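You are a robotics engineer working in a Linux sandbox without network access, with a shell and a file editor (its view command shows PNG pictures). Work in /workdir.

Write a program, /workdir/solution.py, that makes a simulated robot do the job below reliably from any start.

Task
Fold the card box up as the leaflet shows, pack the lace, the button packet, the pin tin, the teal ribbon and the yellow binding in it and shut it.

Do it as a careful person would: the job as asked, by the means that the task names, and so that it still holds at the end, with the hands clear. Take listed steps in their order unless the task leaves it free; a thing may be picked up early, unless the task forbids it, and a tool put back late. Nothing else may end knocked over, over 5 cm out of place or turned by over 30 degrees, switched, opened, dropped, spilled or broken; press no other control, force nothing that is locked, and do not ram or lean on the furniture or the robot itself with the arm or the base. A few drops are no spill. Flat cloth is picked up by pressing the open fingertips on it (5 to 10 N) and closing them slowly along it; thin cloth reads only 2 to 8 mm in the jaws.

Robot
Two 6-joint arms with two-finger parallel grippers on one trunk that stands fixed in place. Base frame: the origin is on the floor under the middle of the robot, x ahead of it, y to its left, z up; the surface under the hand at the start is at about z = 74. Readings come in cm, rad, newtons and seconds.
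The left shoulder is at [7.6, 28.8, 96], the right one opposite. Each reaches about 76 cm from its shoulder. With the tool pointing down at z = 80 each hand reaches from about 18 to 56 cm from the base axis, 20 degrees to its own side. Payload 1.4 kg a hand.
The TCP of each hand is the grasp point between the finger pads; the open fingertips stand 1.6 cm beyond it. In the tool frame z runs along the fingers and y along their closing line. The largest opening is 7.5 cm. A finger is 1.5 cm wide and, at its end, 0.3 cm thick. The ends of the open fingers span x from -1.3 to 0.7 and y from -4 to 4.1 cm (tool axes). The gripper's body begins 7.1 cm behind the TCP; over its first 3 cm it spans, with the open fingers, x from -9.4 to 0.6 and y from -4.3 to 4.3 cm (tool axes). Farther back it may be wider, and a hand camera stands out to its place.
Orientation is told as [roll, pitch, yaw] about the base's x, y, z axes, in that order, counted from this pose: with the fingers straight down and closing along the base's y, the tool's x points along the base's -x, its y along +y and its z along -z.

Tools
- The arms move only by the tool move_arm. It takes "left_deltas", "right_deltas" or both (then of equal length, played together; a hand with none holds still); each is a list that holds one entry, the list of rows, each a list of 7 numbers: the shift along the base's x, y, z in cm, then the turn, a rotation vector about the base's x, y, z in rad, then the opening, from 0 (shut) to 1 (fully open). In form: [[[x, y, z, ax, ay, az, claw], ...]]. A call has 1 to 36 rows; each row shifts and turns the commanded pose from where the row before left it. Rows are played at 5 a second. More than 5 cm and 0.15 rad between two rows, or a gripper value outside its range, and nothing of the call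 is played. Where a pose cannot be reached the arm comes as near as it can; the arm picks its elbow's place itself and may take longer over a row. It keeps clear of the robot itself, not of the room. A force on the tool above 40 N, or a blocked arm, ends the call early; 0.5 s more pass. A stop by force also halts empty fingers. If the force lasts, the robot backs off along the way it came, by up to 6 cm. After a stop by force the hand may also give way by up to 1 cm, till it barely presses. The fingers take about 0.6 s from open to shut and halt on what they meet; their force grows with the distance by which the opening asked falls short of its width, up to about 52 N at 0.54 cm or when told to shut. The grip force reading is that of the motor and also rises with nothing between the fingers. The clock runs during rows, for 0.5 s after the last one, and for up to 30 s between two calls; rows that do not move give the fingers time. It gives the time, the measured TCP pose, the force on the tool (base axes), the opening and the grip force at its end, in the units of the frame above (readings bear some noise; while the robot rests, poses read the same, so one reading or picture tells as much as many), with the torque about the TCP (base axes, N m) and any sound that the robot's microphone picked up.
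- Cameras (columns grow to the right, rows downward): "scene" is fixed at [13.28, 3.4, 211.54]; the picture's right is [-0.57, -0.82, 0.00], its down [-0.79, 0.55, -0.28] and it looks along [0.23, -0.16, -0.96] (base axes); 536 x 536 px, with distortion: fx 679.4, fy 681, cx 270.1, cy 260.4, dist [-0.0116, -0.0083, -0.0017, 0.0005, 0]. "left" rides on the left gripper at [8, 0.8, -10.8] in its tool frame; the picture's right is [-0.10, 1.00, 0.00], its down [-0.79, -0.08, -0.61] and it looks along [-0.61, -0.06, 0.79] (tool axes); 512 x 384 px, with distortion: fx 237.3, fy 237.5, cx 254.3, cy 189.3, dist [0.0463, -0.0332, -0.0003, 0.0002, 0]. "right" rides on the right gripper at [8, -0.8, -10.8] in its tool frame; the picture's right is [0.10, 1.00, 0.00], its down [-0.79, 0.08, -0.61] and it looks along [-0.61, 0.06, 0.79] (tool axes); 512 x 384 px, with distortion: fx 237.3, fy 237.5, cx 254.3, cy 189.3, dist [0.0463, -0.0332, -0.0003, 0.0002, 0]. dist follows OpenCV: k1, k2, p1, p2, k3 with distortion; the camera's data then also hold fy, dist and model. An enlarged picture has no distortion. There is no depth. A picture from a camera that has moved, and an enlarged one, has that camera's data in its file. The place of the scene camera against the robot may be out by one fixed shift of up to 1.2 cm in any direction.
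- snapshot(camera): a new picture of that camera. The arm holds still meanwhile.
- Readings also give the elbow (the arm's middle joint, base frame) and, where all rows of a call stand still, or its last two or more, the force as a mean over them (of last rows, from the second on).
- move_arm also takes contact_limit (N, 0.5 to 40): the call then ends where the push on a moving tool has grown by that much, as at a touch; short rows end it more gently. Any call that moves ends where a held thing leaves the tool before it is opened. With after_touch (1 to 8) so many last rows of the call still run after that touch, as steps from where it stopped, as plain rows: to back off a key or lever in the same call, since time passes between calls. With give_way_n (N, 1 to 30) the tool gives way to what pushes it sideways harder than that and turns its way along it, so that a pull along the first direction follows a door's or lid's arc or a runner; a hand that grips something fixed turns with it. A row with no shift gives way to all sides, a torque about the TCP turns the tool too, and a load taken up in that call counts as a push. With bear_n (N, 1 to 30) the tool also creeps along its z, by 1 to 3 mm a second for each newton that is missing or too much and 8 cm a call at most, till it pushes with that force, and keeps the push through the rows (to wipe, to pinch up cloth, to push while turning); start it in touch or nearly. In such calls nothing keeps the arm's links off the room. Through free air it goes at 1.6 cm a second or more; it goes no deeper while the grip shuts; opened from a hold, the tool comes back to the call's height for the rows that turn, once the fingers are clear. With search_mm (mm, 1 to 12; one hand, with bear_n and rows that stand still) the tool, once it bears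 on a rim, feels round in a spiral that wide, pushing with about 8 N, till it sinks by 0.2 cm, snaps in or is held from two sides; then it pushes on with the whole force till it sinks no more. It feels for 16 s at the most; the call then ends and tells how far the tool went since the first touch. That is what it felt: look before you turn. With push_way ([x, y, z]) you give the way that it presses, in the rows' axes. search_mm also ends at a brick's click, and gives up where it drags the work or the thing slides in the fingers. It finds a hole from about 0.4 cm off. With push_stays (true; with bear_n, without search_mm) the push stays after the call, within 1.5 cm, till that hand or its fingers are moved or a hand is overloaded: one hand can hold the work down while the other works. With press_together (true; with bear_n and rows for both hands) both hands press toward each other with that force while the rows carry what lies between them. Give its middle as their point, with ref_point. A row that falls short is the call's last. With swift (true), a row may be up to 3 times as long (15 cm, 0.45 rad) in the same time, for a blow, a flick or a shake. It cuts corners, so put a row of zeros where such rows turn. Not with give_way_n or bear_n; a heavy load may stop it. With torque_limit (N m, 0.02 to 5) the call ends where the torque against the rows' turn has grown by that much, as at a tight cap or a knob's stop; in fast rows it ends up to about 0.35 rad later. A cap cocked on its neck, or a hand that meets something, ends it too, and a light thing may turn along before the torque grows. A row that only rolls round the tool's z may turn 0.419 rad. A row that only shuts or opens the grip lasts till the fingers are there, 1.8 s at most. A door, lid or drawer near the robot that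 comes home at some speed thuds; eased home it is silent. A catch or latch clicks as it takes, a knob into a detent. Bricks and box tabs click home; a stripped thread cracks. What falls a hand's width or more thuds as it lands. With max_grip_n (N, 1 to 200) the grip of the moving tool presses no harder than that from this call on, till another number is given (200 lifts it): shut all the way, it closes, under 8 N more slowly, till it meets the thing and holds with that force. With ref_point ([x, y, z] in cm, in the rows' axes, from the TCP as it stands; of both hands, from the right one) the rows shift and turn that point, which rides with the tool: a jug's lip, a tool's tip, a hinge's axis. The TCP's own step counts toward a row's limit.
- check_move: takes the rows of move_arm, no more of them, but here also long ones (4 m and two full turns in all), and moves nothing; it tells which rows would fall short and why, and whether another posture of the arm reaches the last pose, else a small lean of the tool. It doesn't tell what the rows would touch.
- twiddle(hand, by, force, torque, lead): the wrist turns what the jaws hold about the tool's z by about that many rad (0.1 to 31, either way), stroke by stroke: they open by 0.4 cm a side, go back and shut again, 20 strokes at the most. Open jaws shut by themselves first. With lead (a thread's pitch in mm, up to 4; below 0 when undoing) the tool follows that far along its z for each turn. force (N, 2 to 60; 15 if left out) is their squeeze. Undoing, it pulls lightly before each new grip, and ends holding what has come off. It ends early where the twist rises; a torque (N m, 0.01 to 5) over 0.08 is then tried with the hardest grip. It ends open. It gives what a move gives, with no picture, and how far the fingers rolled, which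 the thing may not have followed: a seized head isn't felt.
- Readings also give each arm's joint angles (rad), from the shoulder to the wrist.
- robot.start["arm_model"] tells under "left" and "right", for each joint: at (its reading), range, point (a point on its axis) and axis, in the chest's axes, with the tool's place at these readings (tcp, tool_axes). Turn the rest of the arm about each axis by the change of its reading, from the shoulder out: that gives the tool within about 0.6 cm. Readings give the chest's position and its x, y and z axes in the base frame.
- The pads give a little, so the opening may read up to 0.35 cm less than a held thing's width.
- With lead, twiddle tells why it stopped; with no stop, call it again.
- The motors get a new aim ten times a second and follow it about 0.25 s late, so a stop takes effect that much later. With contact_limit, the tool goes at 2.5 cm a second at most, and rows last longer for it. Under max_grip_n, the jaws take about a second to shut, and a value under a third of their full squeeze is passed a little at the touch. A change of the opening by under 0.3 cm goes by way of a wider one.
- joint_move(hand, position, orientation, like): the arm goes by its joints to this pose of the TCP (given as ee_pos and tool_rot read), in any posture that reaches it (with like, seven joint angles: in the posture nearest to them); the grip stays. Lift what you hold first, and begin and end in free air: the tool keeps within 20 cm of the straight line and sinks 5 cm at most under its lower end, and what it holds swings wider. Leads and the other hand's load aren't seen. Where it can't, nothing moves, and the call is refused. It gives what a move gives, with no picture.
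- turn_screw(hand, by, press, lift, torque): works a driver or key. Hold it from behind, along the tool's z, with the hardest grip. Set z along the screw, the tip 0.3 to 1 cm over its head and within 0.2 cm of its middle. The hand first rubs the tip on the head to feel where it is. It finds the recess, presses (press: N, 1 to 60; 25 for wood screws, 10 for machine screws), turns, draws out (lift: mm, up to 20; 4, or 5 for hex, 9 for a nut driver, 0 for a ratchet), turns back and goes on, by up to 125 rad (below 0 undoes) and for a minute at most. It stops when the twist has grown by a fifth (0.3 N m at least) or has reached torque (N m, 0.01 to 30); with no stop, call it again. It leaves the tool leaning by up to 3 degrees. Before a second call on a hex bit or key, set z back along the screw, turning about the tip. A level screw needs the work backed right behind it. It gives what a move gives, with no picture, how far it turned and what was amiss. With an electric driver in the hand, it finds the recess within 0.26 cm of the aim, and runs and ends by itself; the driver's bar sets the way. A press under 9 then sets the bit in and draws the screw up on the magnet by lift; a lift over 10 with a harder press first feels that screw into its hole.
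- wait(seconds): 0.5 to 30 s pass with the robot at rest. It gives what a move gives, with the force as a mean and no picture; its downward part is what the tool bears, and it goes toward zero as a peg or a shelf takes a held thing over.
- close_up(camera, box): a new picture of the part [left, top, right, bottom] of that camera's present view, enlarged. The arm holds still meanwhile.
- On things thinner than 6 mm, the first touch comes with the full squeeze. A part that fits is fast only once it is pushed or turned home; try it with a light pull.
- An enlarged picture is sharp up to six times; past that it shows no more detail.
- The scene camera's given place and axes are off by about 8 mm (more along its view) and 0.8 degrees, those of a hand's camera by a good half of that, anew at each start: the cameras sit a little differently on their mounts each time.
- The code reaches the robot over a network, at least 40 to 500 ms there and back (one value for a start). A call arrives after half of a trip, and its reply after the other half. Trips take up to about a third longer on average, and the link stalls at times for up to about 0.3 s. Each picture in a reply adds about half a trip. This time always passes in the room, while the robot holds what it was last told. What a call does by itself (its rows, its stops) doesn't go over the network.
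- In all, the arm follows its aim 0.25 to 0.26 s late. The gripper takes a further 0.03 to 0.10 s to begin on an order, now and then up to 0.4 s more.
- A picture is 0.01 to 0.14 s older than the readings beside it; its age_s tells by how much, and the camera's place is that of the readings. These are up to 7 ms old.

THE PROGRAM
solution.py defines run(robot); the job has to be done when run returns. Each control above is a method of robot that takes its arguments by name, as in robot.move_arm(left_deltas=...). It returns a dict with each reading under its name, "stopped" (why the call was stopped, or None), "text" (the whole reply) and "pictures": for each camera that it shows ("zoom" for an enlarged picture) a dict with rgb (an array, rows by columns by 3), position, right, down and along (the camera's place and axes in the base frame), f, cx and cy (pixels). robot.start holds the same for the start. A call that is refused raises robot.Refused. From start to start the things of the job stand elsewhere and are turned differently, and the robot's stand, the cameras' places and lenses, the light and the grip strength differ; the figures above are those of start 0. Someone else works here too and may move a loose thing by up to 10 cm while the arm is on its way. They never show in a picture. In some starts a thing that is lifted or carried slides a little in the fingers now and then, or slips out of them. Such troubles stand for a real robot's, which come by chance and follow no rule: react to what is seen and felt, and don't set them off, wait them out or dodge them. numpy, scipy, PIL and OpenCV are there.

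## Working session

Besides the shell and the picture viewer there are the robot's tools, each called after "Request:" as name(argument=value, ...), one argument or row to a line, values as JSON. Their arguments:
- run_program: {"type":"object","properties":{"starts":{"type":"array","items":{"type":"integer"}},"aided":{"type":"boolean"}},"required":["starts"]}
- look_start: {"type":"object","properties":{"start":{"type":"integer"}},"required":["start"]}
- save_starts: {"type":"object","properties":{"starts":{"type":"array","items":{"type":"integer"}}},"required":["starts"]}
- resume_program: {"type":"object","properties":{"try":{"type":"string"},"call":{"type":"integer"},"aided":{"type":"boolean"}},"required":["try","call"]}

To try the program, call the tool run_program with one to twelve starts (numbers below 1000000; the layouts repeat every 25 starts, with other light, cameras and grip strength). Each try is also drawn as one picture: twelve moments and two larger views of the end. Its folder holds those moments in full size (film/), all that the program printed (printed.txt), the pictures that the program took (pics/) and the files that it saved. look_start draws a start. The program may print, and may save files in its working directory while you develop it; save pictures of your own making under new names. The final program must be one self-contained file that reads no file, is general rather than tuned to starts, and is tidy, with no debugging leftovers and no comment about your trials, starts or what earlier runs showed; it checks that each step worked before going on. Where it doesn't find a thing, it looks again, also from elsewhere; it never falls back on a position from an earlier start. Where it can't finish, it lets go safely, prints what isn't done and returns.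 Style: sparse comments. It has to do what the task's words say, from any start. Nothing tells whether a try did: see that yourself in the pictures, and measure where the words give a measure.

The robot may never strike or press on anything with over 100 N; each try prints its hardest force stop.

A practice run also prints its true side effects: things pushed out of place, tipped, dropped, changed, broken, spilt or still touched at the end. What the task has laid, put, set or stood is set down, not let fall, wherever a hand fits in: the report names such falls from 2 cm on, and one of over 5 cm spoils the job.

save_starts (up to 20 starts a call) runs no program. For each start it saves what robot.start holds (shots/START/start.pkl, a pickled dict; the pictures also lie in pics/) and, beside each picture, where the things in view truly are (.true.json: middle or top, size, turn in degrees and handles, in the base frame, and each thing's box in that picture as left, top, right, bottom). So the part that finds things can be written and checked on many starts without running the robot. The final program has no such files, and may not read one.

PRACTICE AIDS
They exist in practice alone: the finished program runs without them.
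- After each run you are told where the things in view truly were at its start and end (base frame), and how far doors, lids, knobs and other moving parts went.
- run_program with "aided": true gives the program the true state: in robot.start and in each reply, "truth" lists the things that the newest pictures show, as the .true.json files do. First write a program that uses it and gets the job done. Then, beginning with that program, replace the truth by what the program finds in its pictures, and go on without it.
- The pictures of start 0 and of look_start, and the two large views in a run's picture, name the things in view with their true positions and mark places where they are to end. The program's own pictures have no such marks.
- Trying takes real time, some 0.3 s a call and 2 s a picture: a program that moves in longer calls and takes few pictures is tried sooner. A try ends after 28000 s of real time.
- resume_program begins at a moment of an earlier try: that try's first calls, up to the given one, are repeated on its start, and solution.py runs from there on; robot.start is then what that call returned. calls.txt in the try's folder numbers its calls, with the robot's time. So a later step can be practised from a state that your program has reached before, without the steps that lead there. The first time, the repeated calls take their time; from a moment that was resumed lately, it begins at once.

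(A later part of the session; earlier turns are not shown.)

View /tmp/end119.png

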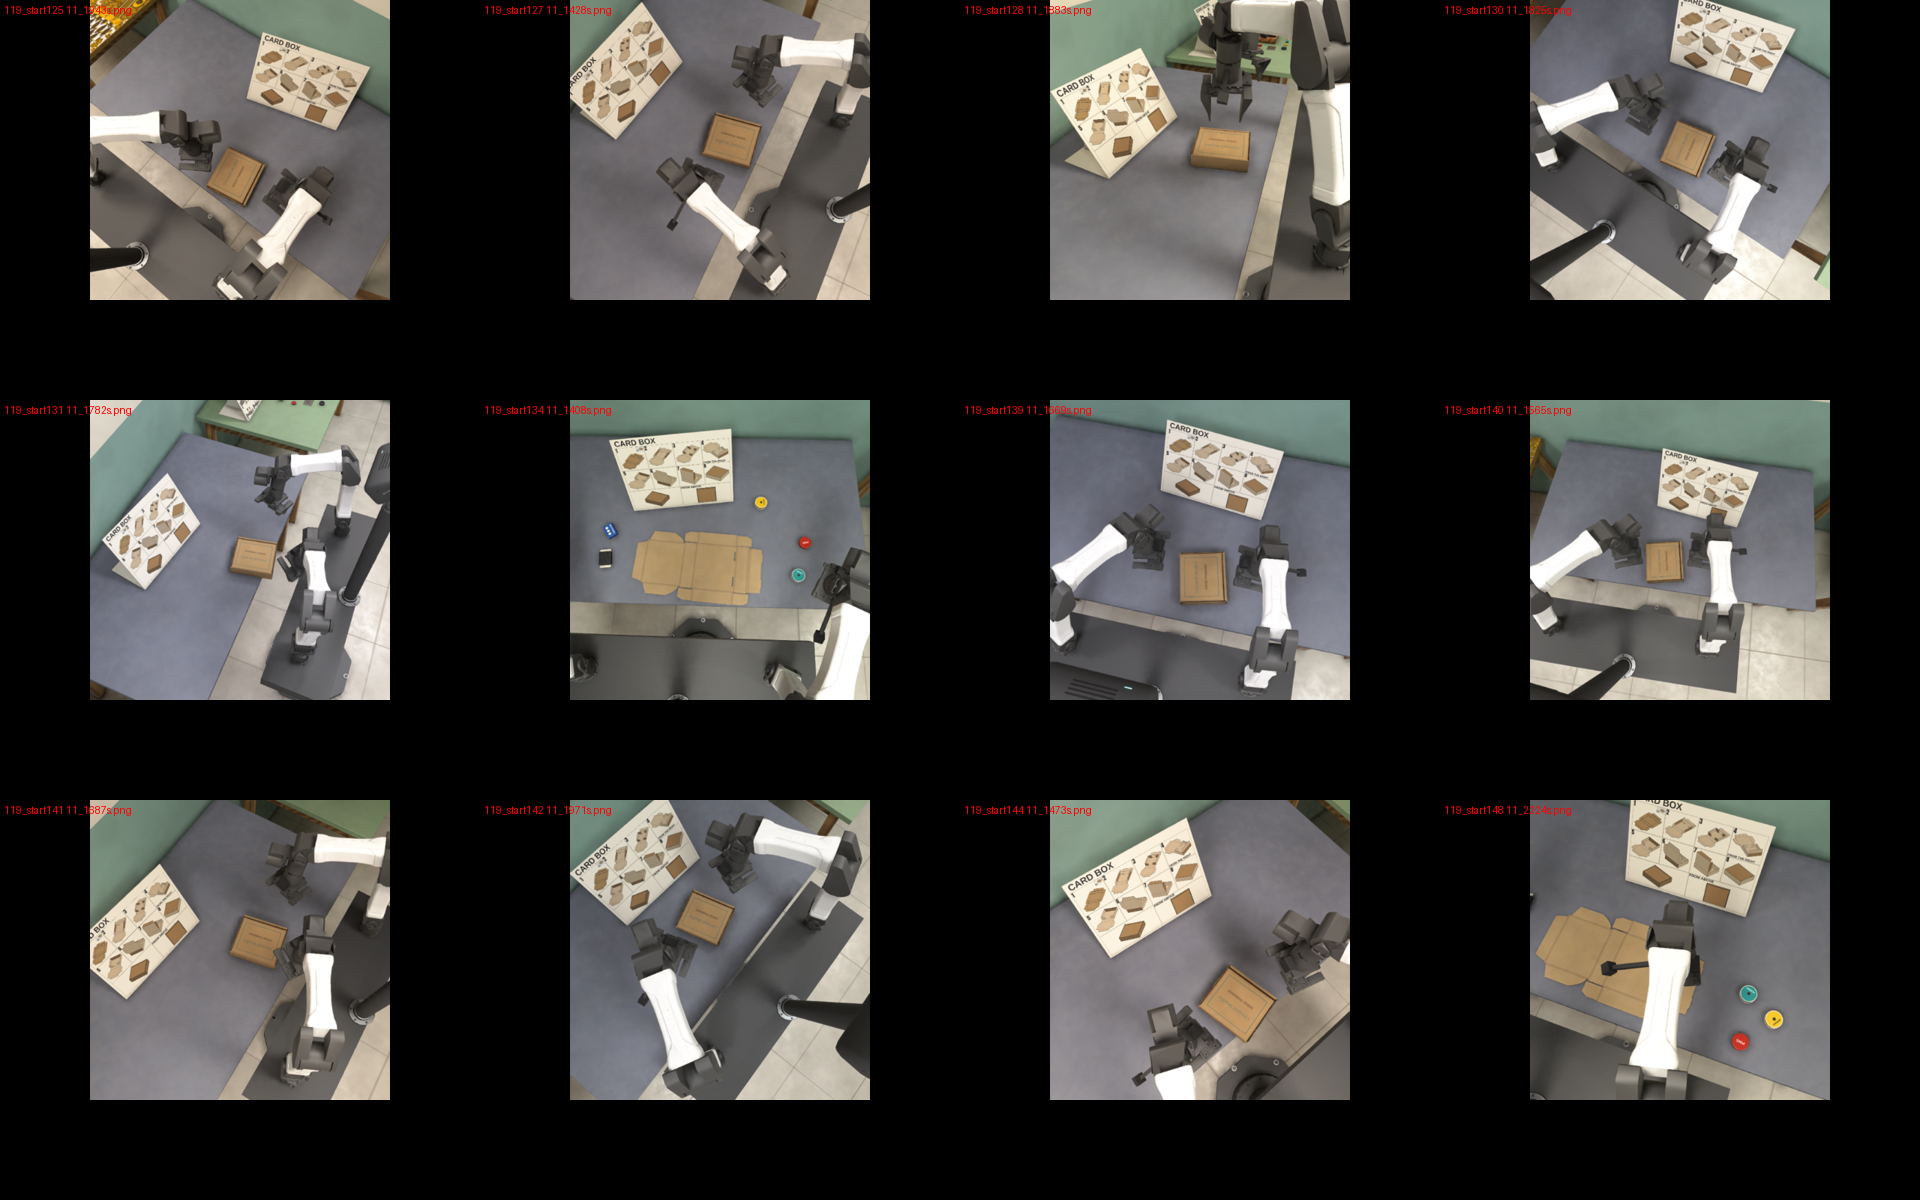

